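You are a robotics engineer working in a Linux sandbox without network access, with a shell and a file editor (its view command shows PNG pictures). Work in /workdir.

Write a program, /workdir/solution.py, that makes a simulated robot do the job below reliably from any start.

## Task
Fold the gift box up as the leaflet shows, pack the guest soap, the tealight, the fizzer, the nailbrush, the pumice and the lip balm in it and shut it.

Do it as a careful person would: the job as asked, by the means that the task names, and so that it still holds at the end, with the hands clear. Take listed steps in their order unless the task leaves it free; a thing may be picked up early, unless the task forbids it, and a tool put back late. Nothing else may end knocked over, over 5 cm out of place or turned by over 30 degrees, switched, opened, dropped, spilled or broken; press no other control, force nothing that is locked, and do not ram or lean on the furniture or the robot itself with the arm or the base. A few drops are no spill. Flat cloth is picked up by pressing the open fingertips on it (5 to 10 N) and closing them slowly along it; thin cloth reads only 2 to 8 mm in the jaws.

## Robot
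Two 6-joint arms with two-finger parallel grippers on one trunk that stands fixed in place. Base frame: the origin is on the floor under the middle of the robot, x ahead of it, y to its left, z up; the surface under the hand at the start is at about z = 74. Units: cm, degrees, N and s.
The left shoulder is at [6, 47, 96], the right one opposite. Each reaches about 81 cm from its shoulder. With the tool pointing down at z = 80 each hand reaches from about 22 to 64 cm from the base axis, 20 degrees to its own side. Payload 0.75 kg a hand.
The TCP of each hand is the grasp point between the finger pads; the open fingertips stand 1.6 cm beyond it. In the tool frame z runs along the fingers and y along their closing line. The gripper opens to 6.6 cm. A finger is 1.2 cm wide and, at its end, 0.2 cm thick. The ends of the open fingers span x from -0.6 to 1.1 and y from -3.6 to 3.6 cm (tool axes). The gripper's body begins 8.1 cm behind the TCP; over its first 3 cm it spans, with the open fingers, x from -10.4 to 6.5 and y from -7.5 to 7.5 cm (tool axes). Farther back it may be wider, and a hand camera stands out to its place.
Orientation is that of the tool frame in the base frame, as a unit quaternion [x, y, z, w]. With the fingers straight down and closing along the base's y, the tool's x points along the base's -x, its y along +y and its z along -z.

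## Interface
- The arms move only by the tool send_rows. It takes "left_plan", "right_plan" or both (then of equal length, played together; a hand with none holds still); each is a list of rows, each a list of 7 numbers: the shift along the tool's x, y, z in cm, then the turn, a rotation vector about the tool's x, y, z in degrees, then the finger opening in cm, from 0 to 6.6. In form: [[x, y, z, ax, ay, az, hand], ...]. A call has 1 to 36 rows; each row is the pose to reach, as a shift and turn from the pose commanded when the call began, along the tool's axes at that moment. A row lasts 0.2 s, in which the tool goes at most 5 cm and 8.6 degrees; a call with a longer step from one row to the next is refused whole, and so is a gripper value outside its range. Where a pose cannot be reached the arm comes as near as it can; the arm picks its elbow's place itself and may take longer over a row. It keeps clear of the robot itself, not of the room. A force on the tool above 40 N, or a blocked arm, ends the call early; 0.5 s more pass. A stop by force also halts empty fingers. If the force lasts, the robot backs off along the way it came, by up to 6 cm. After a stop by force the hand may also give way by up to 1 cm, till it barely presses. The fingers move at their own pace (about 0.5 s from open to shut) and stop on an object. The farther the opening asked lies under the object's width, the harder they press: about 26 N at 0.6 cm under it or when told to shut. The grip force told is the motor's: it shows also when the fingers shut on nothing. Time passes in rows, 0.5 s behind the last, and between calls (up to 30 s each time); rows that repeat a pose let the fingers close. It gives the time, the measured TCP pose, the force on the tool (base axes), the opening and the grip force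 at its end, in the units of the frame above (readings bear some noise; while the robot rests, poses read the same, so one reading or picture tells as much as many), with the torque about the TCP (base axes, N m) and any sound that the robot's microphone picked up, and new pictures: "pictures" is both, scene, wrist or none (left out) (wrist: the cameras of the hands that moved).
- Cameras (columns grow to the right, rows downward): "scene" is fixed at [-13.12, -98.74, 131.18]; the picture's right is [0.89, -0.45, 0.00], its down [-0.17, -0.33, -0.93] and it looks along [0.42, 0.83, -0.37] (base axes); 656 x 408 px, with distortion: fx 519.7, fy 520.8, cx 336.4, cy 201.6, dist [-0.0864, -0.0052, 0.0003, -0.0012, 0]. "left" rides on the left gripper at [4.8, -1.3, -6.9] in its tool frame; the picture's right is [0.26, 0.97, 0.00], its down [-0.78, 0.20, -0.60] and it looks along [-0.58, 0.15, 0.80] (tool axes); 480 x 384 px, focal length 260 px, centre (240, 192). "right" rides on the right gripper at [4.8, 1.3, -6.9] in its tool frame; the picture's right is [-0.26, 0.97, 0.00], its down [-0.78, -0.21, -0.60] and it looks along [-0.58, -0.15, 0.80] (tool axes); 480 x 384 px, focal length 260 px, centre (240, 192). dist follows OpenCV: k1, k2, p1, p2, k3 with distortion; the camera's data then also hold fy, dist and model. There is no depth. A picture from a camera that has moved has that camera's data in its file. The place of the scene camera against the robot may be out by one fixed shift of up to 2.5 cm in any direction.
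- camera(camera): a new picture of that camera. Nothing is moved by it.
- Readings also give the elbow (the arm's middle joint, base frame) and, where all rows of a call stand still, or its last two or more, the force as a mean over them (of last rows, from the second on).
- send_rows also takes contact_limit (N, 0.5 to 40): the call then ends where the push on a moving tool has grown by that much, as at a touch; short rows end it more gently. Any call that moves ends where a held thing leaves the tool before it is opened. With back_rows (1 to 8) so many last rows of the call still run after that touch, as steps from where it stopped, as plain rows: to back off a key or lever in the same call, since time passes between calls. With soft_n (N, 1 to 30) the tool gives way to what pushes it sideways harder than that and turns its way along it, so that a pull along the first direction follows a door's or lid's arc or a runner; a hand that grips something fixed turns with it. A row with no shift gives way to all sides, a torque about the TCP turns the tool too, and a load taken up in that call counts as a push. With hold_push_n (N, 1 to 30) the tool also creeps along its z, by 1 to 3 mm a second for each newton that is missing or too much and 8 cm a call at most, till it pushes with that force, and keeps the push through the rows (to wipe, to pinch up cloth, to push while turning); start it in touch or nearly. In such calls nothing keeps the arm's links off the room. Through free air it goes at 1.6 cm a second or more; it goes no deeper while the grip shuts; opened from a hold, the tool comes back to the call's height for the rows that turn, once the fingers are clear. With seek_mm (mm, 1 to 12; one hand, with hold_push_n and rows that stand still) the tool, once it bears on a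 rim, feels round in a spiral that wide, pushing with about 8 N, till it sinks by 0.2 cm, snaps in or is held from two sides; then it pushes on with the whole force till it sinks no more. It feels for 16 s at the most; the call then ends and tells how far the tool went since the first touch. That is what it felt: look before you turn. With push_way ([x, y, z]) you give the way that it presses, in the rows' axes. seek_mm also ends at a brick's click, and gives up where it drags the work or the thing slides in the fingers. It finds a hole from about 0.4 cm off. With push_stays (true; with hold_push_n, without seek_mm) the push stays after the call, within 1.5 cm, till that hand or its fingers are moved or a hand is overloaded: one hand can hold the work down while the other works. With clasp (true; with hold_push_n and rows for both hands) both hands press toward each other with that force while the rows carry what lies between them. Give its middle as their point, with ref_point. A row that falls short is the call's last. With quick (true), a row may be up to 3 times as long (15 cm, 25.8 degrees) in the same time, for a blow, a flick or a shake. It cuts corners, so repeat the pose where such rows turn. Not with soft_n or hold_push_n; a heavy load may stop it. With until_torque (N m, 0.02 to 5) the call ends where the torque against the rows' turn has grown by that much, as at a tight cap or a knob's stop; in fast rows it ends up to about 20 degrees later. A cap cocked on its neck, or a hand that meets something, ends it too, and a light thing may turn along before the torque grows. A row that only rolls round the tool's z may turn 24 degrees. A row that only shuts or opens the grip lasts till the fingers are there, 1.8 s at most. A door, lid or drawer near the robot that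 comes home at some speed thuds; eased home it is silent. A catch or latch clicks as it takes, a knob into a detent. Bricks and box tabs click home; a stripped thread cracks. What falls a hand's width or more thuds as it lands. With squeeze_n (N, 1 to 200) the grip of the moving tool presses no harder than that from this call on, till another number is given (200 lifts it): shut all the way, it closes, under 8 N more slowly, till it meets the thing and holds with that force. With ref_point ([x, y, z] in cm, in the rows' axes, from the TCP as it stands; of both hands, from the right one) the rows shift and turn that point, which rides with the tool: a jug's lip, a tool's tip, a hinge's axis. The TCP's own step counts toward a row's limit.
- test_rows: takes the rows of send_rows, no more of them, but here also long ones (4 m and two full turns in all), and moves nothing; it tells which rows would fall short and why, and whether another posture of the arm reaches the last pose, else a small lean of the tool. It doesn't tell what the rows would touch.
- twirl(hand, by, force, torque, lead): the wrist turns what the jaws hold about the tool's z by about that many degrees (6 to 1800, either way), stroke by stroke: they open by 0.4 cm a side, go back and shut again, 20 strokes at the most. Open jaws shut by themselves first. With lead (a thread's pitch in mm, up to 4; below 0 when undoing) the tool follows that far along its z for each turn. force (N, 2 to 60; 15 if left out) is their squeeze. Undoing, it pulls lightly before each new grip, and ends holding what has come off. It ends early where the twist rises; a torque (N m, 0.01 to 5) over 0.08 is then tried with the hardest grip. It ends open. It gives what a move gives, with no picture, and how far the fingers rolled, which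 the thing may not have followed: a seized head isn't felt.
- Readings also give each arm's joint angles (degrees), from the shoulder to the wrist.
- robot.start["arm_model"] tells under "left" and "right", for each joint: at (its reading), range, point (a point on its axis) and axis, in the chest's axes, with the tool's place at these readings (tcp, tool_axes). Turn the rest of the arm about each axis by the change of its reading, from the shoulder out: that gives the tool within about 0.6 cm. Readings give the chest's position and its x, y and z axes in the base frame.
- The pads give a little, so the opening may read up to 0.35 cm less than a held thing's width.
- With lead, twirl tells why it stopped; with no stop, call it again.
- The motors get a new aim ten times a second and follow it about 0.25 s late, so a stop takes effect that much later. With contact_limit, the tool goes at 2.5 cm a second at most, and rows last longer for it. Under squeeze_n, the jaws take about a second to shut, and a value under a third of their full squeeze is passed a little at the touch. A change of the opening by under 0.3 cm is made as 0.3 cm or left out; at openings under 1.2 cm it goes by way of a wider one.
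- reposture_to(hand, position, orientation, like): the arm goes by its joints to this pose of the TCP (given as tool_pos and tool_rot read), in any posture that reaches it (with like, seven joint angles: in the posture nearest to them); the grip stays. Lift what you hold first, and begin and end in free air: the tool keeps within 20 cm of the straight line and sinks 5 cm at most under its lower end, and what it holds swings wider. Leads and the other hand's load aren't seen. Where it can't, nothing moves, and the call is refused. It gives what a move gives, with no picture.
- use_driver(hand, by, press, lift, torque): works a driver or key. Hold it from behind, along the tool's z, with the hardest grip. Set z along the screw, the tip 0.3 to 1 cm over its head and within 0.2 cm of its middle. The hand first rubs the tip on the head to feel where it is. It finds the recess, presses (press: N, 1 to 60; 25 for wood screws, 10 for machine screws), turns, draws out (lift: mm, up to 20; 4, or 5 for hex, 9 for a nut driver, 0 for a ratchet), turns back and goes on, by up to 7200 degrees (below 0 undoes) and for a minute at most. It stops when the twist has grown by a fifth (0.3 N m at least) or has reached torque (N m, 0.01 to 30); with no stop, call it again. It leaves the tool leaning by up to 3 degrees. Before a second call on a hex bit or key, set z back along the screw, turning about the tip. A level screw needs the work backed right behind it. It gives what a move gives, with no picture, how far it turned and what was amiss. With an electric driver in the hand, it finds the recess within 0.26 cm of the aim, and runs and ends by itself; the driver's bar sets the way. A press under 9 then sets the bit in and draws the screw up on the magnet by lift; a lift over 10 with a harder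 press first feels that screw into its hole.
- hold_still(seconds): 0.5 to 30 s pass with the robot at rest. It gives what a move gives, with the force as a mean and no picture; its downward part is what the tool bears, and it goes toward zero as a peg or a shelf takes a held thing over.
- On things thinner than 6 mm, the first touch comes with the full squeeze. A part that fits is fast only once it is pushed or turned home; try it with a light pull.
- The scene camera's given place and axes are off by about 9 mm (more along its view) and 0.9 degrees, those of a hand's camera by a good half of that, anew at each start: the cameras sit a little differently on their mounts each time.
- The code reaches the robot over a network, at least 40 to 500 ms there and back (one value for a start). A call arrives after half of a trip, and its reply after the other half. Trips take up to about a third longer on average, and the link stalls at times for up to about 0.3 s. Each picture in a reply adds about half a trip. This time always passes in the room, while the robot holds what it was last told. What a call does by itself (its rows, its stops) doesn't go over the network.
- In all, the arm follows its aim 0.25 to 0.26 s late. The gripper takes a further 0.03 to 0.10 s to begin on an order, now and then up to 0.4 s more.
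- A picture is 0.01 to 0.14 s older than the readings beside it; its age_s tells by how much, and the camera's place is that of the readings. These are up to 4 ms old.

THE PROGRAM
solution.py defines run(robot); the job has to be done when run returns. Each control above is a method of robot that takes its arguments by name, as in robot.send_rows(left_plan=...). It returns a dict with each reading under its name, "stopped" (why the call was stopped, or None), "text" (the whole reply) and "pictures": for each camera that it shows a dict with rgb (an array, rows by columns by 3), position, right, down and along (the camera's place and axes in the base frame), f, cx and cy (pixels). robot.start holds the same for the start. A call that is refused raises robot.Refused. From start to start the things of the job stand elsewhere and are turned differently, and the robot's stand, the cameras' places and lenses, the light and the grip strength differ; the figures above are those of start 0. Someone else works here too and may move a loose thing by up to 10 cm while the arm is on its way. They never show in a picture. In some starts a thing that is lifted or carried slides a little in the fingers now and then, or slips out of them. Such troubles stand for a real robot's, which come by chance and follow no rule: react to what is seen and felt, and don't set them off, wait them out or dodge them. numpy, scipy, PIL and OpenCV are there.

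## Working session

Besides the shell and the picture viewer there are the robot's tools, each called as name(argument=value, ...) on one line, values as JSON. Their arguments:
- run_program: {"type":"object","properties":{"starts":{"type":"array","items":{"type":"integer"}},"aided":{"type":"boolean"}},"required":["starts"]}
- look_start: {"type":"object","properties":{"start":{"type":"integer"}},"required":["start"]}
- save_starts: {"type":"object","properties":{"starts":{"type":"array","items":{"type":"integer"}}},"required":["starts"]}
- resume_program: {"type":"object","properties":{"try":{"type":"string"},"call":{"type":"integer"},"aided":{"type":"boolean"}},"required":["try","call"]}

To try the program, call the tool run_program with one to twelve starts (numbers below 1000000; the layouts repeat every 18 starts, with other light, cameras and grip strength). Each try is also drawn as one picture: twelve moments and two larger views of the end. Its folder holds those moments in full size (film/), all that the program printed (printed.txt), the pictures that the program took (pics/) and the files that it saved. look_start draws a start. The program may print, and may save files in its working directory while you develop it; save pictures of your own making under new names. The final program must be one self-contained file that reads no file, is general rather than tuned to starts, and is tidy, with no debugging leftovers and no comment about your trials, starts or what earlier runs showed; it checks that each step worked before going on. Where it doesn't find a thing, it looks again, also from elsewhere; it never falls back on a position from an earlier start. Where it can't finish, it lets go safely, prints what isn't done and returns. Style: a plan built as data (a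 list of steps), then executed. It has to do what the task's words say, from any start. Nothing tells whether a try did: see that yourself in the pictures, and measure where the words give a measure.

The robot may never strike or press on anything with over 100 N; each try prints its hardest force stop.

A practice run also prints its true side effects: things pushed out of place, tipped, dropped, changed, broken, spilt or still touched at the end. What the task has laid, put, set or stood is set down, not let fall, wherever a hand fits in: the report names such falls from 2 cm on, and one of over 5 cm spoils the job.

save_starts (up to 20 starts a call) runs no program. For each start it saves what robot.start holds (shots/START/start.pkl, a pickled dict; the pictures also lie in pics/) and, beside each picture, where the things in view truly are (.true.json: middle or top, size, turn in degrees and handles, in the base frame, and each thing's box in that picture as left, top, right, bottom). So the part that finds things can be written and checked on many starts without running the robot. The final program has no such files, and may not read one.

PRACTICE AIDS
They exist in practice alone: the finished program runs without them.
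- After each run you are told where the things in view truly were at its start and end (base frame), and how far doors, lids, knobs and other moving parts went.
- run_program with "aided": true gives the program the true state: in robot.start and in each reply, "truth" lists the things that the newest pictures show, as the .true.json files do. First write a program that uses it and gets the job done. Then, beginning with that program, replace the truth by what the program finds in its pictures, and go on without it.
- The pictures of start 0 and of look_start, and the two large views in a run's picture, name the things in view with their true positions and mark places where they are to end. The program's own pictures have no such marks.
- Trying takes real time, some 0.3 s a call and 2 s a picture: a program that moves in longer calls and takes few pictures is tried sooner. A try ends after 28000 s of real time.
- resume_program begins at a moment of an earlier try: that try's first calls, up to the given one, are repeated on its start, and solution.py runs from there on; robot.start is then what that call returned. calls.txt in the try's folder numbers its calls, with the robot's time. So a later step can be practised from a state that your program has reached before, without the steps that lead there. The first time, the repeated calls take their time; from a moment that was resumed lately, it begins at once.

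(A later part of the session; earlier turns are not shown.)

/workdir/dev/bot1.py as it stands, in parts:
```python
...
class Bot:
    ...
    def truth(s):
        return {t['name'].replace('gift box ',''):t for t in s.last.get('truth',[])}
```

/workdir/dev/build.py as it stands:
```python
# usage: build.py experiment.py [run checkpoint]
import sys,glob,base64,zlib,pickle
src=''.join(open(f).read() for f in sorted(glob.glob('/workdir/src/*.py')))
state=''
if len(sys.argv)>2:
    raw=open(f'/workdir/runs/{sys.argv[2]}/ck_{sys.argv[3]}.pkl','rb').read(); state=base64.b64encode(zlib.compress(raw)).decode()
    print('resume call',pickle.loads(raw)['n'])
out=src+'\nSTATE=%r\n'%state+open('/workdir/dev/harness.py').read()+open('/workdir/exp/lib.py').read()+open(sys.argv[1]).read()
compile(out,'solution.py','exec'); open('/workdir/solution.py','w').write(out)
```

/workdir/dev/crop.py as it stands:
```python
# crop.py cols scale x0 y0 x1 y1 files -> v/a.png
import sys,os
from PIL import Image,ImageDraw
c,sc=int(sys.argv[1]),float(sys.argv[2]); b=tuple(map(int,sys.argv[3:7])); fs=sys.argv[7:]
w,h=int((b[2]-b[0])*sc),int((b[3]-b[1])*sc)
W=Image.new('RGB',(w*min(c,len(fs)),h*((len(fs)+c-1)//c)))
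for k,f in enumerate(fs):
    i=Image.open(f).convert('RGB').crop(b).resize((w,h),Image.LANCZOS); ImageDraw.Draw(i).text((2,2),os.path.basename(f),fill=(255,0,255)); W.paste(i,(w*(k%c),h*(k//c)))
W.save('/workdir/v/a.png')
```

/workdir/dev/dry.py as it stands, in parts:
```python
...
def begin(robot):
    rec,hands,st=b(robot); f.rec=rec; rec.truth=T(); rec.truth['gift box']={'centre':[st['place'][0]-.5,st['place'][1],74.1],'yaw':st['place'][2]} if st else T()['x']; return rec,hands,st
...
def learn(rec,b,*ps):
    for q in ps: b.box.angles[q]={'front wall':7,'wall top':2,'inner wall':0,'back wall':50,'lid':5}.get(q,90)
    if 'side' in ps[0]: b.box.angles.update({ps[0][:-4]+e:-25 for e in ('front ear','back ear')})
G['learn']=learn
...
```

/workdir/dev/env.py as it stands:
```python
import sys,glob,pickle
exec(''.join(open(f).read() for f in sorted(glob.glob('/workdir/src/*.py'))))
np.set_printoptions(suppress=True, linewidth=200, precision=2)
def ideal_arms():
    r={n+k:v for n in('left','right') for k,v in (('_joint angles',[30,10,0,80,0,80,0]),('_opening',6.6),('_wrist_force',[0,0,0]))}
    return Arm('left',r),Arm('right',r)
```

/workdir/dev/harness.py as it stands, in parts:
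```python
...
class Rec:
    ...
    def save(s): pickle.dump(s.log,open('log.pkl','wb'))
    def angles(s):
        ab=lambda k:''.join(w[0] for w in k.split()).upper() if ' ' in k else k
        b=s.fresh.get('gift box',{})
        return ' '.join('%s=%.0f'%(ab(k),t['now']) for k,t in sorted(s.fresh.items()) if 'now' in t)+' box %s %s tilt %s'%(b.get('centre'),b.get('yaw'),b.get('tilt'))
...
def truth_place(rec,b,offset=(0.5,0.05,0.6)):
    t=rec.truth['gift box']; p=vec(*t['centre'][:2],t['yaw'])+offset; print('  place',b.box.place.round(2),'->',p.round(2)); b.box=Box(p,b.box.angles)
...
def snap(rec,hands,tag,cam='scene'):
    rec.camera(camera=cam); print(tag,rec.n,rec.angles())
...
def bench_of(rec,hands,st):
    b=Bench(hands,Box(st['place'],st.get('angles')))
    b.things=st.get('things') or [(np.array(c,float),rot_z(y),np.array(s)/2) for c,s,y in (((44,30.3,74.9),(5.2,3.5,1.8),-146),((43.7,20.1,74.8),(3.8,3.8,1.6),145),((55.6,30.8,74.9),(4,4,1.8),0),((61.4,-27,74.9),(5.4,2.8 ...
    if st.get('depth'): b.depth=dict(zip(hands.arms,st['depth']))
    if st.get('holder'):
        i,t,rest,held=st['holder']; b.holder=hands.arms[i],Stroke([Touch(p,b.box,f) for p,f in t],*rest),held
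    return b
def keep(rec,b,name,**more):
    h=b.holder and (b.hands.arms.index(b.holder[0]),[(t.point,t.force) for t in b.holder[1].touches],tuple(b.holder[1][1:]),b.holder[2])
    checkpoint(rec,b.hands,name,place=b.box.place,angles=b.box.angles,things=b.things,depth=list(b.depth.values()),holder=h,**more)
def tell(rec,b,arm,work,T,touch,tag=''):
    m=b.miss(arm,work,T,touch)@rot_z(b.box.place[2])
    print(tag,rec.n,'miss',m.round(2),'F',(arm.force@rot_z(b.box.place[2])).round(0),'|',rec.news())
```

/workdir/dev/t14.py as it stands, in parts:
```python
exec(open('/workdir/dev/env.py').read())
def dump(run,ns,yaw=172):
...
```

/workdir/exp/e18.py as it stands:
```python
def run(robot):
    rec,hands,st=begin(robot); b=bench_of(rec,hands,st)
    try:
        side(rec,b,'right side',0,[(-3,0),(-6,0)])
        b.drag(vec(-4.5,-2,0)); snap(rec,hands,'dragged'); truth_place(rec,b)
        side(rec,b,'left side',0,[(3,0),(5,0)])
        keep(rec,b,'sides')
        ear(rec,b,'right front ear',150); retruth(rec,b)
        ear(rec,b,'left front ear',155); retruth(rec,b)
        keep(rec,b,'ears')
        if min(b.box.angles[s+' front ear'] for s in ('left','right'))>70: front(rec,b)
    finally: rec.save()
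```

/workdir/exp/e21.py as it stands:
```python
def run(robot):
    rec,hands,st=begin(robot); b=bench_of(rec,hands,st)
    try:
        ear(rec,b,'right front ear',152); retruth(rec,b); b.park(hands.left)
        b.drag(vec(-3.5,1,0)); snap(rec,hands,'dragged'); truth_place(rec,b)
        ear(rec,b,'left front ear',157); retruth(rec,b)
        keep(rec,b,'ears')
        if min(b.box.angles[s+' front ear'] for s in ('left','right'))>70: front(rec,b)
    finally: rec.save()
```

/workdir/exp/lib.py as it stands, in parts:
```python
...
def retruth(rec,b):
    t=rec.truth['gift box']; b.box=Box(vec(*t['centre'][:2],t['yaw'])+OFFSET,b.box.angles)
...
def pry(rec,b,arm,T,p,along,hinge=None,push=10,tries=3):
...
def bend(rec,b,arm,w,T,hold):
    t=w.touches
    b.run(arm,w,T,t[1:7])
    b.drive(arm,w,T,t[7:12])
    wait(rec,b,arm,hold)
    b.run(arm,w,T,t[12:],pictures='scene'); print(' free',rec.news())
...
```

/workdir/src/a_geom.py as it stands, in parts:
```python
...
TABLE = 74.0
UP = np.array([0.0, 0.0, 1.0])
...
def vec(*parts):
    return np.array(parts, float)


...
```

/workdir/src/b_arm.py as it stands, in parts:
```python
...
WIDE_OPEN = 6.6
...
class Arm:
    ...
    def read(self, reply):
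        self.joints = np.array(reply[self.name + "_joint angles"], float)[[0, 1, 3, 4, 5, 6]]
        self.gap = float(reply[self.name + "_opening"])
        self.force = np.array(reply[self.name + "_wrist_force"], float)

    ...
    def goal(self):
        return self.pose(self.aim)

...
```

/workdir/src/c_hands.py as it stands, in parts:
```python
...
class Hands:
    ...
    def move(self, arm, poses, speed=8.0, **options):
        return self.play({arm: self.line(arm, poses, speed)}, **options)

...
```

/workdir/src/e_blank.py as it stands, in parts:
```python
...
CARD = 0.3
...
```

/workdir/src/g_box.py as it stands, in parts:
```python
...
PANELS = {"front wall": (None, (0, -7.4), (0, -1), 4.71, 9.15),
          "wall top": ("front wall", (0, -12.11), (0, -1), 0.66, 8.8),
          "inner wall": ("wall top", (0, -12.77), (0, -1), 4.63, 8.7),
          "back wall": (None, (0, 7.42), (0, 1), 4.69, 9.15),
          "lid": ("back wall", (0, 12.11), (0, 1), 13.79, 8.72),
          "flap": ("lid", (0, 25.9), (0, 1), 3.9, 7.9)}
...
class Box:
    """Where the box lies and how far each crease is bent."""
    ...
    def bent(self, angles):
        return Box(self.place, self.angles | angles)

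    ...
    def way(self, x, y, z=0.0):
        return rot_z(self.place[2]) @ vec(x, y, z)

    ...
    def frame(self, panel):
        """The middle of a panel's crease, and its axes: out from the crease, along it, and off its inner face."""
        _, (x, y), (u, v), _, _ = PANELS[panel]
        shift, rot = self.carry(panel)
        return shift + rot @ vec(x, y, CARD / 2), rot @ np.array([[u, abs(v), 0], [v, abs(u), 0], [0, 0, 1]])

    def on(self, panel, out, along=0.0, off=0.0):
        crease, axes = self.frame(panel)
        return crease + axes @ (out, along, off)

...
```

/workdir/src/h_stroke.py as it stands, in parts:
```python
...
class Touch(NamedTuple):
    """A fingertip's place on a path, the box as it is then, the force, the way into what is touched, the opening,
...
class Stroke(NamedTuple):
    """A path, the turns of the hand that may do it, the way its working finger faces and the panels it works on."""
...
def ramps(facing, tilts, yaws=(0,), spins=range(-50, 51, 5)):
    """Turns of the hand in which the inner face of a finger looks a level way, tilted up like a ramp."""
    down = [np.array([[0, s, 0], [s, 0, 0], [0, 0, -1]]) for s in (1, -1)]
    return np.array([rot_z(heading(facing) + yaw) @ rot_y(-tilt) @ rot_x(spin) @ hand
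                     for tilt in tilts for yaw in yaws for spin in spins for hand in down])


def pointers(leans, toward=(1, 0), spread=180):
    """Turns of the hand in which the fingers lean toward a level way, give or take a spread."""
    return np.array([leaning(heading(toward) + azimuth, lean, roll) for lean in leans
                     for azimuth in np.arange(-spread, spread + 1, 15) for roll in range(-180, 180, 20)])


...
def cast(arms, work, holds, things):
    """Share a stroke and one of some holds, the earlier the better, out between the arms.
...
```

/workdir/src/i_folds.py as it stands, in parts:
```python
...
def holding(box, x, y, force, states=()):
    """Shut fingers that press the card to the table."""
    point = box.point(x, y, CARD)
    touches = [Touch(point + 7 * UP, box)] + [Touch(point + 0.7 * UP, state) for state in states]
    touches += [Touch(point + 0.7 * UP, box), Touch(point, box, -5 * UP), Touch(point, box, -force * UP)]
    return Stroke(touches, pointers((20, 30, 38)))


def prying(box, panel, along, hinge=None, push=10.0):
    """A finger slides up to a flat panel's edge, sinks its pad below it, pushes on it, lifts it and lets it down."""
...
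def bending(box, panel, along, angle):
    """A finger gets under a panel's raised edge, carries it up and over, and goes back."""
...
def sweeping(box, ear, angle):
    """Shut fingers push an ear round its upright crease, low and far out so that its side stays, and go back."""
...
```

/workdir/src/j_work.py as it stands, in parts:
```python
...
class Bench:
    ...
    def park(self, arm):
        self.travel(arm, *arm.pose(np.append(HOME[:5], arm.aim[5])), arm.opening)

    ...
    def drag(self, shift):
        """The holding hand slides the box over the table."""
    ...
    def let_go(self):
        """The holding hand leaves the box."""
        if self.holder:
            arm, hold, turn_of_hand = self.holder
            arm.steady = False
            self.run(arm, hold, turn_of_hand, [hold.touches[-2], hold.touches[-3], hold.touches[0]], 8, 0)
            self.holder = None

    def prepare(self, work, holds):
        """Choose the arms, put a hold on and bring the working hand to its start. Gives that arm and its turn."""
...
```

```bash
cd /workdir && cat > dev/t20.py <<'EOF'
exec(open('/workdir/dev/env.py').read())
import time
arms=ideal_arms()
ang={'front wall':90,'wall top':90,'inner wall':90,'left side':90,'right side':90,'left front ear':90,'right front ear':90,'left back ear':-34,'right back ear':-34}
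for x,y in ((37.5,-6),(37.5,0),(37.5,4),(37.5,8),(40,4),(40,8)):
    box=Box((x,y,175),ang); out=[]; t0=time.time()
    for s,sx in (('right',1),('left',-1)):
        r=cast(arms,sweeping(box,s+' back ear',155),[holding(box,-sx*a,-b,15) for a,b in ((2,2),(4,3),(0,3))],[]); out.append('%.2f%s'%(r[0],r[1].name[0] if r[1] else '-'))
        box=box.bent({s+' back ear':86})
    for s,sx in (('right',1),('left',-1)):
        p=s+' wing'; w=prying(box,p,-1.5); w2=bending(box.bent({p:12}),p,-1.5,168)
        hs=[holding(box,-sx*a,b,20) for a,b in ((3,17),(3,14),(0,13))]
        r=cast(arms,w._replace(touches=w.touches+w2.touches),hs,[]); out.append('%.2f%s%s'%(r[0],r[1].name[0] if r[1] else '-',[h is r[4] for h in hs].index(True) if r[1] else ''))
        box=box.bent({p:95})
    p='flap'; w=prying(box,p,0); w2=bending(box.bent({p:12}),p,0,168)
    hs=[holding(box,0,b,20) for b in (15,13.5)]
    r=cast(arms,w._replace(touches=w.touches+w2.touches),hs,[]); out.append('%.2f%s%s'%(r[0],r[1].name[0] if r[1] else '-',[h is r[4] for h in hs].index(True) if r[1] else ''))
    print(x,y,out,'%.0f s'%(time.time()-t0))
EOF
python3 dev/t20.py
```

```text
37.5 -6 ['0.03r', '0.62r', '0.00-', '0.00-', '0.00-'] 2 s
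37.5 0 ['0.03r', '0.59r', '0.00-', '0.23r1', '0.17r1'] 2 s
37.5 4 ['0.03r', '0.45r', '0.00-', '0.38r1', '0.30r1'] 3 s
37.5 8 ['0.03r', '0.36r', '0.00-', '0.50r0', '0.44r1'] 3 s
40 4 ['0.73r', '0.40r', '0.00l0', '0.31r1', '0.28r1'] 3 s
40 8 ['0.64r', '0.28r', '0.04l0', '0.46r0', '0.42r1'] 3 s
```

```bash
cd /workdir && sed -i 's/for x,y in .*/for x,y in ((41.5,4),(41.5,8),(43,4),(43,8),(45,6)):/' dev/t20.py && python3 dev/t20.py; grep -n "drag" exp/e2*.py exp/e1*.py | head -5
```

```text
41.5 4 ['0.76r', '0.35r', '0.15r2', '0.29r1', '0.25r0'] 3 s
41.5 8 ['0.60r', '0.23r', '0.19r1', '0.37r0', '0.38r1'] 3 s
43 4 ['0.71r', '0.31r', '0.18r2', '0.28r1', '0.21r1'] 2 s
43 8 ['0.56r', '0.14r', '0.19r1', '0.29r0', '0.34r1'] 3 s
45 6 ['0.58r', '0.09r', '0.19r2', '0.20r0', '0.24r1'] 2 s
exp/e20.py:20:        b.drag(vec(-4,-2,0)); snap(rec,hands,'dragged'); truth_place(rec,b); learn(rec,b,'right side')
exp/e21.py:5:        b.drag(vec(-3.5,1,0)); snap(rec,hands,'dragged'); truth_place(rec,b)
exp/e12.py:11:            b.run(arm,w,T,[e],pictures='both' if f in(0,6) else 'scene'); tell(rec,b,arm,w,T,e,'push %d'%f); print('    dq',(arm.joints-arm.aim).round(1),arm.drag.round(1))
exp/e17.py:19:        b.drag(vec(-4,-2,0)); snap(rec,hands,'dragged'); truth_place(rec,b)
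exp/e18.py:5:        b.drag(vec(-4.5,-2,0)); snap(rec,hands,'dragged'); truth_place(rec,b)
```

```bash
cd /workdir && cat >> exp/lib.py <<'EOF'
def tname(p): return p.replace(' wing',' lid wing').replace('flap','lid flap')
def learn(rec,b,*ps):
    for q in ps:
        if tname(q) in rec.truth: b.box.angles[q]=rec.truth[tname(q)]['now']
def lidpart(rec,b,p,along,holds,angle,hold=0.5):
    w=prying(b.box,p,along); w2=bending(b.box.bent({p:12}),p,along,angle)
    arm,T=b.prepare(w._replace(touches=w.touches+w2.touches),[holding(b.box,*h,22) for h in holds])
    snap(rec,b.hands,''); retruth(rec,b)
    pry(rec,b,arm,T,p,along)
    bend(rec,b,arm,bending(b.box.bent({p:12}),p,along,angle),T,hold)
    learn(rec,b,p,'lid','back wall'); retruth(rec,b)
EOF
cat > exp/e26.py <<'EOF'
def run(robot):
    rec,hands,st=begin(robot); b=bench_of(rec,hands,st)
    try:
        b.park(hands.left)
        b.drag(vec(4.3,13.5,0)); snap(rec,hands,'dragged'); truth_place(rec,b); learn(rec,b,'right back ear','left back ear')
        for p in ('right back ear','left back ear'):
            w=sweeping(b.box,p,155); t=w.touches; sx=1 if 'right' in p else -1
            arm,T=b.prepare(w,[holding(b.box,-sx*x,-y,15) for x,y in ((2,2),(4,3),(0,3))])
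            b.run(arm,w,T,t[1:10],8,3,pictures='scene'); tell(rec,b,arm,w,T,t[9],'end')
            b.run(arm,w,T,t[10:13],8,pictures='scene'); print(' free',rec.news())
            b.run(arm,w,T,t[13:],6,pictures='scene'); print(' pushed',rec.news())
            learn(rec,b,p,PANELS[p][0]); retruth(rec,b)
        keep(rec,b,'backears')
        for s,sx in (('right',1),('left',-1)):
            lidpart(rec,b,s+' wing',-1.5,[(-sx*a,y) for a,y in ((3,17),(3,14),(0,13))],168)
            keep(rec,b,s+'wing')
        lidpart(rec,b,'flap',0,[(0,15),(0,13.5)],168)
        keep(rec,b,'flap')
    finally: rec.save()
EOF
python3 dev/build.py exp/e26.py 043_start2 pressed && python3 dev/dry.py
```

```text
resume call 121
))],168)
    ~~~~~~~^^^^^^^^^^^^^^^^^^^^^^^^^^^^^^^^^^^^^^^^^^^^^^^^^^^^^^^^^^^^^^^^^^^^^^^^
  File "/workdir/solution.py", line 1199, in lidpart
    arm,T=b.prepare(w._replace(touches=w.touches+w2.touches),[holding(b.box,*h,22) for h in holds])
          ~~~~~~~~~^^^^^^^^^^^^^^^^^^^^^^^^^^^^^^^^^^^^^^^^^^^^^^^^^^^^^^^^^^^^^^^^^^^^^^^^^^^^^^^^
  File "/workdir/solution.py", line 1059, in prepare
    raise Failed("no way was found for the hands")
<run_path>.Failed: no way was found for the hands

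cast 0.55 right hold 0 lean 38 | cast 0.17 right hold 0 lean 45 | cast 0.20 right hold 1 lean 16
left min [ 25.  -5.  59. -26.  25. -89.] max [ 55.  59.  94.  38.  80. 135.] step [ 3.  5.  3.  2.  5. 10.]
right min [ 25.  -5.  48. -33.  20. -45.] max [ 58.  66. 113.  80.  80. 168.] step [ 2.  6.  6. 16.  5. 15.]
```

```bash
cd /workdir && sed -i "s/'back wall':50,'lid':5}/'back wall':0,'lid':0}/; s/    for q in ps: b.box.angles\[q\]={/    if len(ps)==2 and 'ear' in ps[0] and 'ear' in ps[1]: return\n    for q in ps: b.box.angles[q]={/" dev/dry.py && python3 dev/dry.py
```

```text
dry ok, 187 s
cast 0.55 right hold 0 lean 38 | cast 0.10 right hold 0 lean 45 | cast 0.20 right hold 1 lean 16 | cast 0.24 right hold 0 lean 50 | cast 0.33 right hold 1 lean 16
left min [  25.   -5.   59.  -26.   25. -137.] max [ 61.  59.  94.  38.  80. 146.] step [ 3.  5.  3.  2.  5. 13.]
right min [  21.   -5.   48.  -33.   20. -131.] max [ 58.  66. 113.  85.  80. 168.] step [ 3.  6.  6. 16.  5. 15.]
```

resume_program(try="043_start2", call=121, aided=true)

```text
start 2: the program ran to its end; ended at 597 s after 97 calls; force stops 0; side effects: gift box lid is still touched; picture: runs/044_start2/film.png
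truly, at the start (base frame, cm): gift box middle [44.0, -4.9, 74.1], turned 172.0 degrees; guest soap middle [44.0, 30.3, 74.9], turned -146.0 degrees; gift box inside top [44.0, -5.1, 74.3], turned 172.0 degrees; tealight middle [43.7, 20.1, 74.8], turned 145.0 degrees; fizzer middle [55.6, 30.8, 74.9], turned -121.0 degrees; nailbrush middle [61.4, -27.0, 74.9], turned 167.0 degrees; pumice middle [54.0, -47.4, 74.9], turned -47.0 degrees; lip balm middle [44.0, -40.2, 74.9], turned 29.0 degrees; gift box right front ear middle [34.0, 6.6, 74.1], turned to -0.0 degrees (shut 90.0, open 0.0); gift box inner wall middle [46.1, 10.0, 74.1], turned to 0.0 degrees (shut 90.0, open 0.0); gift box wall top middle [45.8, 7.4, 74.1], turned to -0.0 degrees (shut 90.0, open 0.0); gift box front wall middle [45.4, 4.8, 74.1], turned to -0.0 degrees (shut 90.0, open 0.0); gift box right back ear middle [31.3, -12.9, 74.1], turned to 0.0 degrees (shut 90.0, open 0.0); gift box right side middle [32.6, -3.3, 74.1], turned to 0.0 degrees (shut 90.0, open 0.0); gift box right lid wing middle [30.9, -22.6, 74.1], turned to 0.0 degrees (shut 90.0, open 0.0); gift box back wall middle [42.7, -14.6, 74.1], turned to -0.0 degrees (shut 90.0, open 0.0)
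truly, at the end (base frame, cm): gift box middle [42.2, 6.0, 74.2], turned 171.0 degrees; guest soap middle [44.0, 30.3, 74.9], turned -146.0 degrees; gift box inside top [42.2, 5.8, 74.3], turned 171.0 degrees; tealight middle [43.7, 20.1, 74.8], turned 145.0 degrees; fizzer middle [55.6, 30.8, 74.9], turned -121.0 degrees; nailbrush middle [61.4, -27.0, 74.9], turned 167.0 degrees; pumice middle [54.0, -47.4, 74.9], turned -47.0 degrees; lip balm middle [44.0, -40.2, 74.9], turned 29.0 degrees; gift box back wall middle [40.8, -3.7, 74.1], turned to -0.1 degrees (shut 90.0, open 0.0); gift box lid middle [39.4, -12.8, 74.1], turned to 0.1 degrees (shut 90.0, open 0.0); gift box lid flap middle [38.3, -19.4, 76.1], turned to 96.2 degrees (shut 90.0, open 0.0); gift box right back ear middle [34.8, 0.1, 76.5], turned to 92.7 degrees (shut 90.0, open 0.0); gift box left back ear middle [47.5, -1.9, 76.4], turned to 91.5 degrees (shut 90.0, open 0.0); gift box right lid wing middle [30.9, -11.8, 75.9], turned to 96.2 degrees (shut 90.0, open 0.0); gift box left lid wing middle [47.7, -14.4, 75.9], turned to 96.8 degrees (shut 90.0, open 0.0); gift box right side middle [33.2, 7.4, 76.5], turned to 90.1 degrees (shut 90.0, open 0.0)
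truly, parts that move: gift box right front ear turns from 90 (shut) to 0 (open) degrees: -0 at the start, -0 to -0 on the way, -0 at the end; gift box inner wall turns from 90 (shut) to 0 (open) degrees: 0 at the start, 0 to 109.5 on the way, 85.2 at the end; gift box wall top turns from 90 (shut) to 0 (open) degrees: -0 at the start, -0 to 93.9 on the way, 93.9 at the end; gift box front wall turns from 90 (shut) to 0 (open) degrees: -0 at the start, -0 to 90.6 on the way, 89.4 at the end; gift box right back ear turns from 90 (shut) to 0 (open) degrees: 0 at the start, -34.9 to 172 on the way, 92.7 at the end; gift box right side turns from 90 (shut) to 0 (open) degrees: 0 at the start, 0 to 90.1 on the way, 90.1 at the end; gift box right lid wing turns from 90 (shut) to 0 (open) degrees: 0 at the start, 0 to 172 on the way, 96.2 at the end; gift box back wall turns from 90 (shut) to 0 (open) degrees: -0 at the start, -0.1 to -0 on the way, -0.1 at the end
dragged 124 BW=0 FW=89 IW=85 LBE=-33 LS=90 RBE=-35 RS=90 WT=94 box [42.1, 6.8, 74.1] 171.0 tilt 0
  place [ 42.49   7.15 175.6 ] -> [ 42.6    6.85 171.6 ]
cast 0.65 right hold 0 lean 45
end 131 miss [ 0.66 -0.28  0.05] F [ 3. 10.  4.] | FW=89 IW=85 LBE=-33 LS=90 RBE=172 RS=90 WT=94 box= [42.0, 6.6, 74.1] 171.0 tilt 0
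 free 
 pushed RBE=93
cast 0.31 right hold 0 lean 38
end 140 miss [-0.36  0.26  0.2 ] F [10.  9.  4.] | LBE=172 box= [42.0, 6.5, 74.1] 171.0 tilt 0
 free LBE=92
 pushed LS=92
checkpoint backears call 142 t 400.4
cast 0.16 right hold 1 lean 16
 149 BW=-0 LBE=92 LLW=0 LS=92 lid=0 LF=0 RBE=93 RLW=0 RS=90 box [42.0, 6.4, 74.2] 171.0 tilt 0
 depth -0.13 edge out 1.34 up 0.09 sig None lift 152 miss [-2.59  0.88  0.41] F [ 0.  0. -6.] | box= [42.1, 6.4, 74.2] 171.0 tilt 0
 free False 
 depth -0.12 edge out 1.45 up 0.06 sig None lift 156 miss [-2.7   0.8   0.46] F [ 1.  0. -6.] | 
 free False 
 depth 0.11 edge out 0.18 up -0.01 sig None lift 160 miss [ 0.28  0.4  -0.35] F [14.  1. -6.] | RLW=27 box= [42.0, 6.3, 74.2] 172.0 tilt 0
 free True RLW=9
 held RLW=172 box= [42.1, 6.3, 74.2] 172.0 tilt 0
 free RLW=96
checkpoint rightwing call 170 t 472.7
cast 0.36 right hold 1 lean 45
 177 BW=-0 LBE=92 LLW=0 lid=0 LF=0 RBE=93 RLW=96 RS=90 box [42.1, 6.3, 74.2] 172.0 tilt 0
 depth 0.13 edge out -0.23 up -0.02 sig None lift 180 miss [ 3.22 -2.54 -0.34] F [-9. -4. -6.] | LLW=7 box= [42.1, 6.2, 74.2] 172.0 tilt 0
 free False 
 depth 0.08 edge out -0.24 up 0.08 sig None lift 184 miss [ 0.42 -0.41 -0.24] F [-16.  -3.  -6.] | LLW=38
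 free True LLW=16
 held LLW=172 box= [42.3, 6.1, 74.2] 171.0 tilt 0
 free LLW=97
checkpoint leftwing call 194 t 535.7
cast 0.32 right hold 0 lean 30
 201 BW=-0 LBE=92 LLW=97 lid=0 LF=0 RBE=93 RLW=96 RS=90 box [42.2, 6.0, 74.1] 171.0 tilt 0
 depth 0.15 edge out 0.05 up -0.02 sig None lift 204 miss [ 1.09 -1.86  0.77] F [-1.  0. -5.] | LF=12 box= [42.2, 6.0, 74.2] 171.0 tilt 0
 free False 
 depth 0.20 edge out -0.05 up -0.02 sig None lift 208 miss [ 0.48 -0.94  0.25] F [-5.  2. -9.] | LF=53
 free True LF=25
 held LF=172
 free LF=96
checkpoint flap call 218 t 596.5
```

```bash
cd /workdir && cat >> src/i_folds.py <<'EOF'


def raising(box):
    """A finger gets under the lid's raised end, carries it up till the back wall stands, and lets it sink back."""
    out, length = box.way(0, 1), PANELS["lid"][3]
    under = box.on("lid", length) * (1, 1, 0) + (TABLE + 0.5) * UP

    def at(wall, lid, force=2.0):
        state = box.bent({"back wall": wall, "lid": lid})
        point = state.on("lid", length, 0, -CARD / 2)
        return Touch(point - UP * min(2.0, point[2] - under[2]), state, force * state.frame("lid")[1][:, 2])

    touches = [Touch(under + 1.5 * out + 8 * UP, box), Touch(under + 1.5 * out, box), Touch(under, box, -3 * out)]
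    touches += [at(wall, 8) for wall in (20, 30, 42, 54, 66, 78, 90)] + [at(90, 16, 3)]
    touches += [at(wall, 3, 0) for wall in (85, 70, 55, 40)]
    touches.append(touches[-1]._replace(point=touches[-1].point + 8 * UP))
    touches = [touch._replace(opening=WIDE_OPEN) for touch in touches]
    return Stroke(touches, ramps(-out, (20, 28), (0, -12, 12)), -out, ("lid", "flap"))


def steadying(box, x, force, states):
    """Shut fingers that press on the front wall's top from outside."""
    point = box.point(x, -7.25, 5.0)
    touches = [Touch(point + 5 * UP, box)] + [Touch(point + 0.7 * UP, state) for state in states]
    touches += [Touch(point + 0.7 * UP, box), Touch(point, box, -5 * UP), Touch(point, box, -force * UP)]
    return Stroke(touches, pointers((38, 45, 52), box.way(0, 1), 45))


def shutting(box):
    """Shut fingers push the lid from behind, over and down."""
    def at(wall, lid, reach, force=2.5, away=0.0):
        state = box.bent({"back wall": wall, "lid": lid})
        normal = state.frame("lid")[1][:, 2]
        return Touch(state.on("lid", reach, 0, -CARD / 2 - away), state, force * normal, normal, span=13.8 - reach)

    wall, lid = box.angles["back wall"], box.angles["lid"]
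    first = at(wall, lid, 12, 0, 1.5)
    touches = [first._replace(point=first.point + 6 * UP + box.way(0, 3)), first]
    touches += [at(a, lid + 8, 12) for a in np.linspace(wall, 90, 4)]
    touches += [at(90, a, 11.5) for a in (25, 38, 50, 60, 68, 76, 83, 90)] + [at(90, 90, 11.5, 10), at(90, 90, 11.5, 0, 5)]
    return Stroke(touches, pointers((38, 45, 52), box.way(0, -1), 45), UP, ("lid", "flap"))
EOF
cat > exp/e27.py <<'EOF'
def run(robot):
    rec,hands,st=begin(robot); b=bench_of(rec,hands,st)
    try:
        w=prying(b.box,'lid',0,'back wall',6); w=w._replace(panels=('lid','flap')); w2=raising(b.box.bent({'back wall':10}))
        arm,T=b.prepare(w._replace(touches=w.touches+w2.touches),[holding(b.box,0,y,16) for y in (0,-2,2)])
        snap(rec,hands,''); retruth(rec,b)
        pry(rec,b,arm,T,'lid',0,'back wall',6); learn(rec,b,'lid','back wall')
        w=raising(b.box); t=w.touches
        b.run(arm,w,T,t[1:7],pictures='scene'); tell(rec,b,arm,w,T,t[6],'half')
        b.run(arm,w,T,t[7:11],pictures='scene'); tell(rec,b,arm,w,T,t[10],'up')
        b.run(arm,w,T,t[11:],8,pictures='scene'); print('free',rec.news()); learn(rec,b,'lid','back wall'); retruth(rec,b)
        keep(rec,b,'raised')
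        w=shutting(b.box); t=w.touches
        arm,T=b.prepare(w,[steadying(b.box,x,18,[s.box for s in t[6:14:2]]) for x in (0,)])
        keep(rec,b,'shutstart',T=T)
        for i,j in ((1,6),(6,8),(8,10),(10,11),(11,12),(12,13),(13,14),(14,15),(15,16)):
            b.run(arm,w,T,t[i:j],4,pictures='scene'); tell(rec,b,arm,w,T,t[j-1],'shut %d'%j)
        b.let_go(); rec.hold_still(seconds=3); snap(rec,hands,'end')
    finally: rec.save()
EOF
sed -i "s/'back wall':0,'lid':0}/'back wall':(10 if b.box.angles['back wall']==0 else 50) if ps[0]=='lid' else 0,'lid':3 if ps[0]=='lid' else 0}/" dev/dry.py
python3 dev/build.py exp/e27.py 044_start2 flap && python3 dev/dry.py
```

```text
resume call 218
dry ok, 85 s
cast 0.25 right hold 0 lean 35 | cast 0.38 right hold 0 lean 38
left min [28. 30. 71. 28. 21. 20.] max [ 55.  57.  98.  53.  50. 122.] step [ 2.  2.  2.  2.  2. 13.]
right min [ 25.  -5.  36. -93.  23. -97.] max [ 65.  56. 124.  62.  86. 142.] step [ 5.  7.  8.  6.  4. 10.]
```

resume_program(try="044_start2", call=218, aided=true)

```text
start 2: the program crashed; ended at 656 s after 17 calls; force stops 0; side effects: none; picture: runs/045_start2/film.png
truly, at the start (base frame, cm): gift box middle [44.0, -4.9, 74.1], turned 172.0 degrees; guest soap middle [44.0, 30.3, 74.9], turned -146.0 degrees; gift box inside top [44.0, -5.1, 74.3], turned 172.0 degrees; tealight middle [43.7, 20.1, 74.8], turned 145.0 degrees; fizzer middle [55.6, 30.8, 74.9], turned -121.0 degrees; nailbrush middle [61.4, -27.0, 74.9], turned 167.0 degrees; pumice middle [54.0, -47.4, 74.9], turned -47.0 degrees; lip balm middle [44.0, -40.2, 74.9], turned 29.0 degrees; gift box right front ear middle [34.0, 6.6, 74.1], turned to -0.0 degrees (shut 90.0, open 0.0); gift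 box inner wall middle [46.1, 10.0, 74.1], turned to 0.0 degrees (shut 90.0, open 0.0); gift box wall top middle [45.8, 7.4, 74.1], turned to -0.0 degrees (shut 90.0, open 0.0); gift box front wall middle [45.4, 4.8, 74.1], turned to -0.0 degrees (shut 90.0, open 0.0); gift box right back ear middle [31.3, -12.9, 74.1], turned to 0.0 degrees (shut 90.0, open 0.0); gift box right side middle [32.6, -3.3, 74.1], turned to 0.0 degrees (shut 90.0, open 0.0); gift box right lid wing middle [30.9, -22.6, 74.1], turned to 0.0 degrees (shut 90.0, open 0.0); gift box back wall middle [42.7, -14.6, 74.1], turned to -0.0 degrees (shut 90.0, open 0.0)
truly, at the end (base frame, cm): gift box middle [42.3, 5.9, 74.1], turned 171.0 degrees; guest soap middle [44.0, 30.3, 74.9], turned -146.0 degrees; gift box inside top [42.3, 5.7, 74.3], turned 171.0 degrees; tealight middle [43.7, 20.1, 74.8], turned 145.0 degrees; fizzer middle [55.6, 30.8, 74.9], turned -121.0 degrees; nailbrush middle [61.4, -27.0, 74.9], turned 167.0 degrees; pumice middle [54.0, -47.4, 74.9], turned -47.0 degrees; lip balm middle [44.0, -40.2, 74.9], turned 29.0 degrees; gift box wall top middle [43.4, 12.9, 78.8], turned to 93.8 degrees (shut 90.0, open 0.0); gift box inner wall middle [43.3, 12.6, 76.5], turned to 85.3 degrees (shut 90.0, open 0.0); gift box front wall middle [43.4, 13.3, 76.5], turned to 89.4 degrees (shut 90.0, open 0.0); gift box left side middle [51.3, 4.6, 76.5], turned to 91.6 degrees (shut 90.0, open 0.0); gift box right side middle [33.3, 7.3, 76.5], turned to 90.1 degrees (shut 90.0, open 0.0); gift box left back ear middle [47.6, -2.0, 76.4], turned to 91.5 degrees (shut 90.0, open 0.0); gift box right back ear middle [34.9, 0.0, 76.5], turned to 92.6 degrees (shut 90.0, open 0.0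); gift box back wall middle [40.9, -3.5, 75.2], turned to 25.9 degrees (shut 90.0, open 0.0)
truly, parts that move: gift box right front ear turns from 90 (shut) to 0 (open) degrees: -0 at the start, -0 to -0 on the way, -0 at the end; gift box inner wall turns from 90 (shut) to 0 (open) degrees: 0 at the start, 0 to 85.3 on the way, 85.3 at the end; gift box wall top turns from 90 (shut) to 0 (open) degrees: -0 at the start, -0 to 93.9 on the way, 93.8 at the end; gift box front wall turns from 90 (shut) to 0 (open) degrees: -0 at the start, -0 to 89.4 on the way, 89.4 at the end; gift box right back ear turns from 90 (shut) to 0 (open) degrees: 0 at the start, -34.9 to 172 on the way, 92.6 at the end; gift box right side turns from 90 (shut) to 0 (open) degrees: 0 at the start, 0 to 90.1 on the way, 90.1 at the end; gift box right lid wing turns from 90 (shut) to 0 (open) degrees: 0 at the start, 0 to 172 on the way, 96.1 at the end; gift box back wall turns from 90 (shut) to 0 (open) degrees: -0 at the start, -0.1 to 63.1 on the way, 25.9 at the end
cast 0.25 right hold 0 lean 35
 225 FW=89 IW=85 LBE=92 LS=92 lid=-0 LF=96 RLW=96 RS=90 WT=94 box [42.3, 6.0, 74.1] 171.0 tilt 0
 depth 0.25 edge out 0.06 up 0.06 sig None lift 229 miss [ 0.35 -0.4   0.31] F [-1.  3. -6.] | FW=89 IW=85 LBE=92 LS=92 lid=25 LF=96 RLW=96 RS=90 WT=94 box= [42.3, 6.0, 74.1] 171.0 tilt 0
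 free True lid=6
half 231 miss [ 0.04  0.07 -0.05] F [ 4. 11.  0.] | lid=48
up 232 miss [ 0.26 -0.1   0.05] F [ 5. 21. -2.] | BW=63 lid=54 RBE=93
free 
checkpoint raised call 233 t 650.5
cast 0.39 right hold 0 lean 38
Traceback (most recent call last):
  File "solution.py", line 1258, in run
    arm,T=b.prepare(w,[steadying(b.box,x,18,[s.box for s in t[6:14:2]]) for x in (0,)])
          ~~~~~~~~~^^^^^^^^^^^^^^^^^^^^^^^^^^^^^^^^^^^^^^^^^^^^^^^^^^^^^^^^^^^^^^^^^^^^
  File "solution.py", line 1105, in prepare
    self.enter(other, hold, held)
    ~~~~~~~~~~^^^^^^^^^^^^^^^^^^^
  File "solution.py", line 1086, in enter
    self.travel(arm, *stroke.pose(first, turn_of_hand), first.opening)
    ~~~~~~~~~~~^^^^^^^^^^^^^^^^^^^^^^^^^^^^^^^^^^^^^^^^^^^^^^^^^^^^^^^
  File "solution.py", line 1025, in travel
    if not self.hands.play({arm: self.route(arm, arm.reach(tip, rot)[0], opening)}):
                                 ~~~~~~~~~~^^^^^^^^^^^^^^^^^^^^^^^^^^^^^^^^^^^^^^
  File "solution.py", line 1021, in route
    raise Failed("the %s hand finds no free way" % arm.name)
<run_path>.Failed: the left hand finds no free way
```

```bash
cd /workdir && python3 - <<'EOF'
s=open('src/i_folds.py').read()
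a=s.index('def raising(box):'); b=s.index('def steadying(')
c=s.index('def shutting(box):')
s=s[:a]+'''def on_lid(box, wall, lid, reach, force, away=0.0):
    """Shut fingers on the lid's outer face."""
    state = box.bent({"back wall": wall, "lid": lid})
    normal = state.frame("lid")[1][:, 2]
    return Touch(state.on("lid", reach, 0, -CARD / 2 - away), state, force * normal, normal)


def under_lid(box, wall, lid, force, away=0.0):
    """Shut fingers with the lid's end on their back."""
    state = box.bent({"back wall": wall, "lid": lid})
    point = state.on("lid", PANELS["lid"][3], 0, -CARD / 2) + box.way(0, away - 1, -2.3)
    return Touch(np.maximum(point, (-np.inf, -np.inf, TABLE + 0.1)), state, force * state.frame("lid")[1][:, 2])


def uprighting(box):
    """The way up from where the lid rests: under its end, down its face and against it till the back wall stands."""
    wall, lid = box.angles["back wall"], box.angles["lid"]
    first = under_lid(box, wall, lid, 0, 3.5)
    touches = [first._replace(point=first.point + box.way(0, 2, 8)), first]
    for slope in (20, 35, 50, 65, 80):
        rise = slope - wall - lid
        if rise > 0:
            state = box, wall + 0.4 * rise, lid + 0.6 * rise
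            touches.append(under_lid(*state, 2) if slope < 60 else on_lid(*state, 11.5, 2.5))
    wall = np.clip(wall + 0.4 * rise, 25, 70)
    touches += [on_lid(box, wall, 80 - wall, 7, 2), on_lid(box, wall + 5, 75 - wall, 3, 3)]
    return touches + [on_lid(box, a, 30, 3, 5) for a in np.linspace(max(wall + 15, 55), 90, 4)]


def raising(box):
    """Shut fingers raise the lid till the back wall stands, and let it sink back."""
    touches = uprighting(box)
    touches += [on_lid(box, 90, 25, 3, 7), on_lid(box, 70, 20, 3, 2), on_lid(box, 60, 20, 4, 0), on_lid(box, 60, 20, 11.5, 0),
                under_lid(box, 40, 15, 0, 3)]
    touches.append(touches[-1]._replace(point=touches[-1].point + box.way(0, 2, 8)))
    return Stroke(touches, pointers((46, 52, 58), box.way(0, -1), 30), UP, ("lid", "flap"))


def lifting(box):
    """Shut fingers push on the end of the flat lid, lift it and let it down."""
    def at(slope, push, away=0.0):
        state = box.bent({"lid": slope})
        out = state.frame("lid")[1][:, 0]
        return Touch(state.on("lid", PANELS["lid"][3] + CARD / 2 + away, 0, 0.45), state,
                     -push * out + (slope > 0) * 0.3 * push * state.frame("lid")[1][:, 2], -out)

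    first = at(0, 0, 1.5)
    touches = [first._replace(point=first.point + 8 * UP), first, at(0, 6)] + [at(a, 6) for a in (5, 10, 20, 30, 40)]
    return Stroke(touches + [at(25, 2), at(20, 0, 3)], None, UP, ("lid", "flap"))


'''+s[b:c]+'''def shutting(box):
    """Shut fingers push the lid from behind, over and down."""
    touches = uprighting(box) + [on_lid(box, 90, lid, reach, force) for lid, reach, force in (
        (40, 4.5, 7), (50, 6, 6), (60, 7.5, 5), (68, 9, 4), (76, 10, 3.5), (83, 11, 3), (90, 11.5, 3), (90, 11.5, 12))]
    touches.append(on_lid(box, 90, 90, 11.5, 0, 6))
    return Stroke(touches, pointers((46, 52, 58), box.way(0, -1), 30), UP, ("lid", "flap", "back wall"))
'''
open('src/i_folds.py','w').write(s)
EOF
cat > exp/e28.py <<'EOF'
def run(robot):
    rec,hands,st=begin(robot); b=bench_of(rec,hands,st)
    try:
        w=lifting(b.box); w2=raising(b.box.bent({'lid':12})); t=w.touches
        arm,T=b.prepare(w2._replace(touches=w.touches+w2.touches),[holding(b.box,0,y,18) for y in (0,-2,2)])
        snap(rec,hands,''); retruth(rec,b); w=lifting(b.box); t=w.touches
        b.run(arm,w,T,t[1:3],pictures='scene'); tell(rec,b,arm,w,T,t[2],'push')
        b.run(arm,w,T,t[3:8],3,pictures='scene'); tell(rec,b,arm,w,T,t[7],'lift')
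        b.run(arm,w,T,t[8:],pictures='scene'); print('free',rec.news()); learn(rec,b,'lid','back wall')
        w=raising(b.box); t=w.touches
        for i,j in ((1,5),(5,7),(7,9),(9,11),(11,13),(13,14)):
            b.run(arm,w,T,t[i:j],pictures='both'); tell(rec,b,arm,w,T,t[j-1],'raise %d'%j)
        b.run(arm,w,T,t[14:],8,pictures='both'); print('free',rec.news()); learn(rec,b,'lid','back wall'); retruth(rec,b)
        keep(rec,b,'raised')
        b.let_go(); b.hands.move(hands.left,[(hands.left.goal[0]+b.box.way(0,-8,3),hands.left.goal[1])])
        w=shutting(b.box); t=w.touches
        arm,T=b.prepare(w,[steadying(b.box,x,18,[s.box for s in t[-9:-2:2]]) for x in (0,)])
        keep(rec,b,'shutstart',T=T); n=len(t)
        for i,j in ((1,n-9),(n-9,n-7),(n-7,n-5),(n-5,n-4),(n-4,n-3),(n-3,n-2),(n-2,n-1),(n-1,n)):
            b.run(arm,w,T,t[i:j],4,pictures='scene'); tell(rec,b,arm,w,T,t[j-1],'shut %d'%(j-n))
        b.let_go(); rec.hold_still(seconds=3); snap(rec,hands,'end')
    finally: rec.save()
EOF
sed -i "s/(10 if b.box.angles\['back wall'\]==0 else 50) if ps\[0\]=='lid' else 0,'lid':3 if ps\[0\]=='lid' else 0/(1 if b.box.angles['back wall']<0.5 else 48) if ps[0]=='lid' else 0,'lid':(12 if b.box.angles['lid']<1 else 20) if ps[0]=='lid' else 0/" dev/dry.py
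python3 dev/build.py exp/e28.py 044_start2 flap && python3 dev/dry.py
```

```text
resume call 218
dry ok, 78 s
cast 0.75 right hold 0 lean 52 | cast 0.34 right hold 0 lean 52
left min [28. 26. 71. 15. 21. 74.] max [ 55.  57.  98.  53.  50. 123.] step [ 3.  3.  4. 10.  3. 10.]
right min [ 14.  -5.  68.  -0.  30. -93.] max [ 47.  56. 128. 104.  86.  48.] step [ 2.  7.  4. 10.  4. 11.]
```

resume_program(try="044_start2", call=218, aided=true)

```text
start 2: the program ran to its end; ended at 701 s after 36 calls; force stops 0; side effects: none; picture: runs/046_start2/film.png
truly, at the start (base frame, cm): gift box middle [44.0, -4.9, 74.1], turned 172.0 degrees; guest soap middle [44.0, 30.3, 74.9], turned -146.0 degrees; gift box inside top [44.0, -5.1, 74.3], turned 172.0 degrees; tealight middle [43.7, 20.1, 74.8], turned 145.0 degrees; fizzer middle [55.6, 30.8, 74.9], turned -121.0 degrees; nailbrush middle [61.4, -27.0, 74.9], turned 167.0 degrees; pumice middle [54.0, -47.4, 74.9], turned -47.0 degrees; lip balm middle [44.0, -40.2, 74.9], turned 29.0 degrees; gift box right front ear middle [34.0, 6.6, 74.1], turned to -0.0 degrees (shut 90.0, open 0.0); gift box inner wall middle [46.1, 10.0, 74.1], turned to 0.0 degrees (shut 90.0, open 0.0); gift box wall top middle [45.8, 7.4, 74.1], turned to -0.0 degrees (shut 90.0, open 0.0); gift box front wall middle [45.4, 4.8, 74.1], turned to -0.0 degrees (shut 90.0, open 0.0); gift box right back ear middle [31.3, -12.9, 74.1], turned to 0.0 degrees (shut 90.0, open 0.0); gift box right side middle [32.6, -3.3, 74.1], turned to 0.0 degrees (shut 90.0, open 0.0); gift box right lid wing middle [30.9, -22.6, 74.1], turned to 0.0 degrees (shut 90.0, open 0.0); gift box back wall middle [42.7, -14.6, 74.1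], turned to -0.0 degrees (shut 90.0, open 0.0)
truly, at the end (base frame, cm): gift box middle [42.3, 5.7, 74.2], turned 171.0 degrees; guest soap middle [44.0, 30.3, 74.9], turned -146.0 degrees; gift box inside top [42.3, 5.5, 74.3], turned 171.0 degrees; tealight middle [43.7, 20.1, 74.8], turned 145.0 degrees; fizzer middle [55.6, 30.8, 74.9], turned -121.0 degrees; nailbrush middle [61.4, -27.0, 74.9], turned 167.0 degrees; pumice middle [54.0, -47.4, 74.9], turned -47.0 degrees; lip balm middle [44.0, -40.2, 74.9], turned 29.0 degrees; gift box wall top middle [43.4, 12.7, 78.8], turned to 93.8 degrees (shut 90.0, open 0.0); gift box front wall middle [43.4, 13.0, 76.5], turned to 89.4 degrees (shut 90.0, open 0.0); gift box inner wall middle [43.3, 12.3, 76.5], turned to 85.4 degrees (shut 90.0, open 0.0); gift box left side middle [51.3, 4.3, 76.5], turned to 91.6 degrees (shut 90.0, open 0.0); gift box right side middle [33.3, 7.1, 76.5], turned to 90.1 degrees (shut 90.0, open 0.0); gift box left back ear middle [47.6, -2.2, 76.4], turned to 91.4 degrees (shut 90.0, open 0.0); gift box right back ear middle [34.8, -0.2, 76.5], turned to 92.6 degrees (shut 90.0, open 0.0); gift box back wall middle [40.8, -4.0, 74.2], turned to -0.0 degrees (shut 90.0, open 0.0)
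truly, parts that move: gift box right front ear turns from 90 (shut) to 0 (open) degrees: -0 at the start, -0 to -0 on the way, -0 at the end; gift box inner wall turns from 90 (shut) to 0 (open) degrees: 0 at the start, 0 to 85.4 on the way, 85.4 at the end; gift box wall top turns from 90 (shut) to 0 (open) degrees: -0 at the start, -0 to 93.8 on the way, 93.8 at the end; gift box front wall turns from 90 (shut) to 0 (open) degrees: -0 at the start, -0 to 89.4 on the way, 89.4 at the end; gift box right back ear turns from 90 (shut) to 0 (open) degrees: 0 at the start, 0 to 92.7 on the way, 92.6 at the end; gift box right side turns from 90 (shut) to 0 (open) degrees: 0 at the start, 0 to 90.1 on the way, 90.1 at the end; gift box right lid wing turns from 90 (shut) to 0 (open) degrees: 0 at the start, 0 to 96.2 on the way, 96.1 at the end; gift box back wall turns from 90 (shut) to 0 (open) degrees: -0 at the start, -0.1 to -0 on the way, -0 at the end
cast 0.75 right hold 0 lean 52
 225 BW=0 IW=85 LBE=92 LLW=97 lid=-0 LF=96 RBE=93 RS=90 WT=94 box [42.2, 6.0, 74.1] 171.0 tilt 0
push 226 miss [ 0.22 -0.42  0.07] F [4. 7. 5.] | IW=85 LBE=92 LLW=97 LF=115 RBE=93 RS=90 WT=94 box= [42.3, 5.9, 74.1] 171.0 tilt 0
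lift 227 miss [ 0.83 -0.72  0.02] F [-1.  2. -6.] | LF=96 RLW=96
free LS=92
raise 5 229 miss [ 0.09 -0.19  0.32] F [-2.  0. -6.] | 
raise 7 230 miss [ 0.42 -0.24 -0.04] F [8. 6. 1.] | 
raise 9 231 miss [ 0.34 -0.39  0.24] F [4. 6. 5.] | 
raise 11 232 miss [ 0.9  -0.61  0.09] F [6. 7. 3.] | 
raise 13 233 miss [ 1.01 -0.49 -0.23] F [6. 8. 4.] | 
raise 14 234 miss [ 1.49 -0.7  -0.41] F [-7. -9. -6.] | 
free 
checkpoint raised call 235 t 648.1
cast 0.34 right hold 0 lean 52
checkpoint shutstart call 242 t 665.2
shut -9 244 miss [ 0.96 -0.43 -0.24] F [6. 8. 3.] | box= [42.3, 5.8, 74.2] 171.0 tilt 0
shut -7 245 miss [ 1.08 -0.23 -0.76] F [5. 9. 2.] | box= [42.3, 5.8, 74.1] 171.0 tilt 0
shut -5 246 miss [ 0.48  0.04 -0.67] F [6. 9. 3.] | box= [42.3, 5.8, 74.2] 171.0 tilt 0
shut -4 247 miss [ 0.23  0.18 -0.66] F [ 7. 10.  4.] | 
shut -3 248 miss [ 0.17  0.21 -0.66] F [ 7. 11.  4.] | 
shut -2 249 miss [ 0.04  0.2  -0.53] F [ 6. 10.  5.] | 
shut -1 250 miss [ 0.54  1.04 -3.06] F [2. 3. 3.] | 
shut 0 251 miss [ 0.04  0.02 -0.17] F [-1. -2. -7.] | 
end 254 BW=-0 IW=85 LBE=91 LS=92 lid=0 RBE=93 RS=90 WT=94 box [42.3, 5.7, 74.2] 171.0 tilt 0
```

```bash
cd /workdir && ls runs/046_start2/pics/*scene.png | head -8 && f=($(ls runs/046_start2/pics/*scene.png)) && python3 dev/crop.py 3 2.2 200 170 420 330 ${f[0]} ${f[1]} ${f[2]}
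```

```text
runs/046_start2/pics/273_scene.png
runs/046_start2/pics/280_scene.png
runs/046_start2/pics/281_scene.png
runs/046_start2/pics/282_scene.png
runs/046_start2/pics/283_scene.png
runs/046_start2/pics/284_scene.png
runs/046_start2/pics/285_scene.png
runs/046_start2/pics/286_scene.png
```

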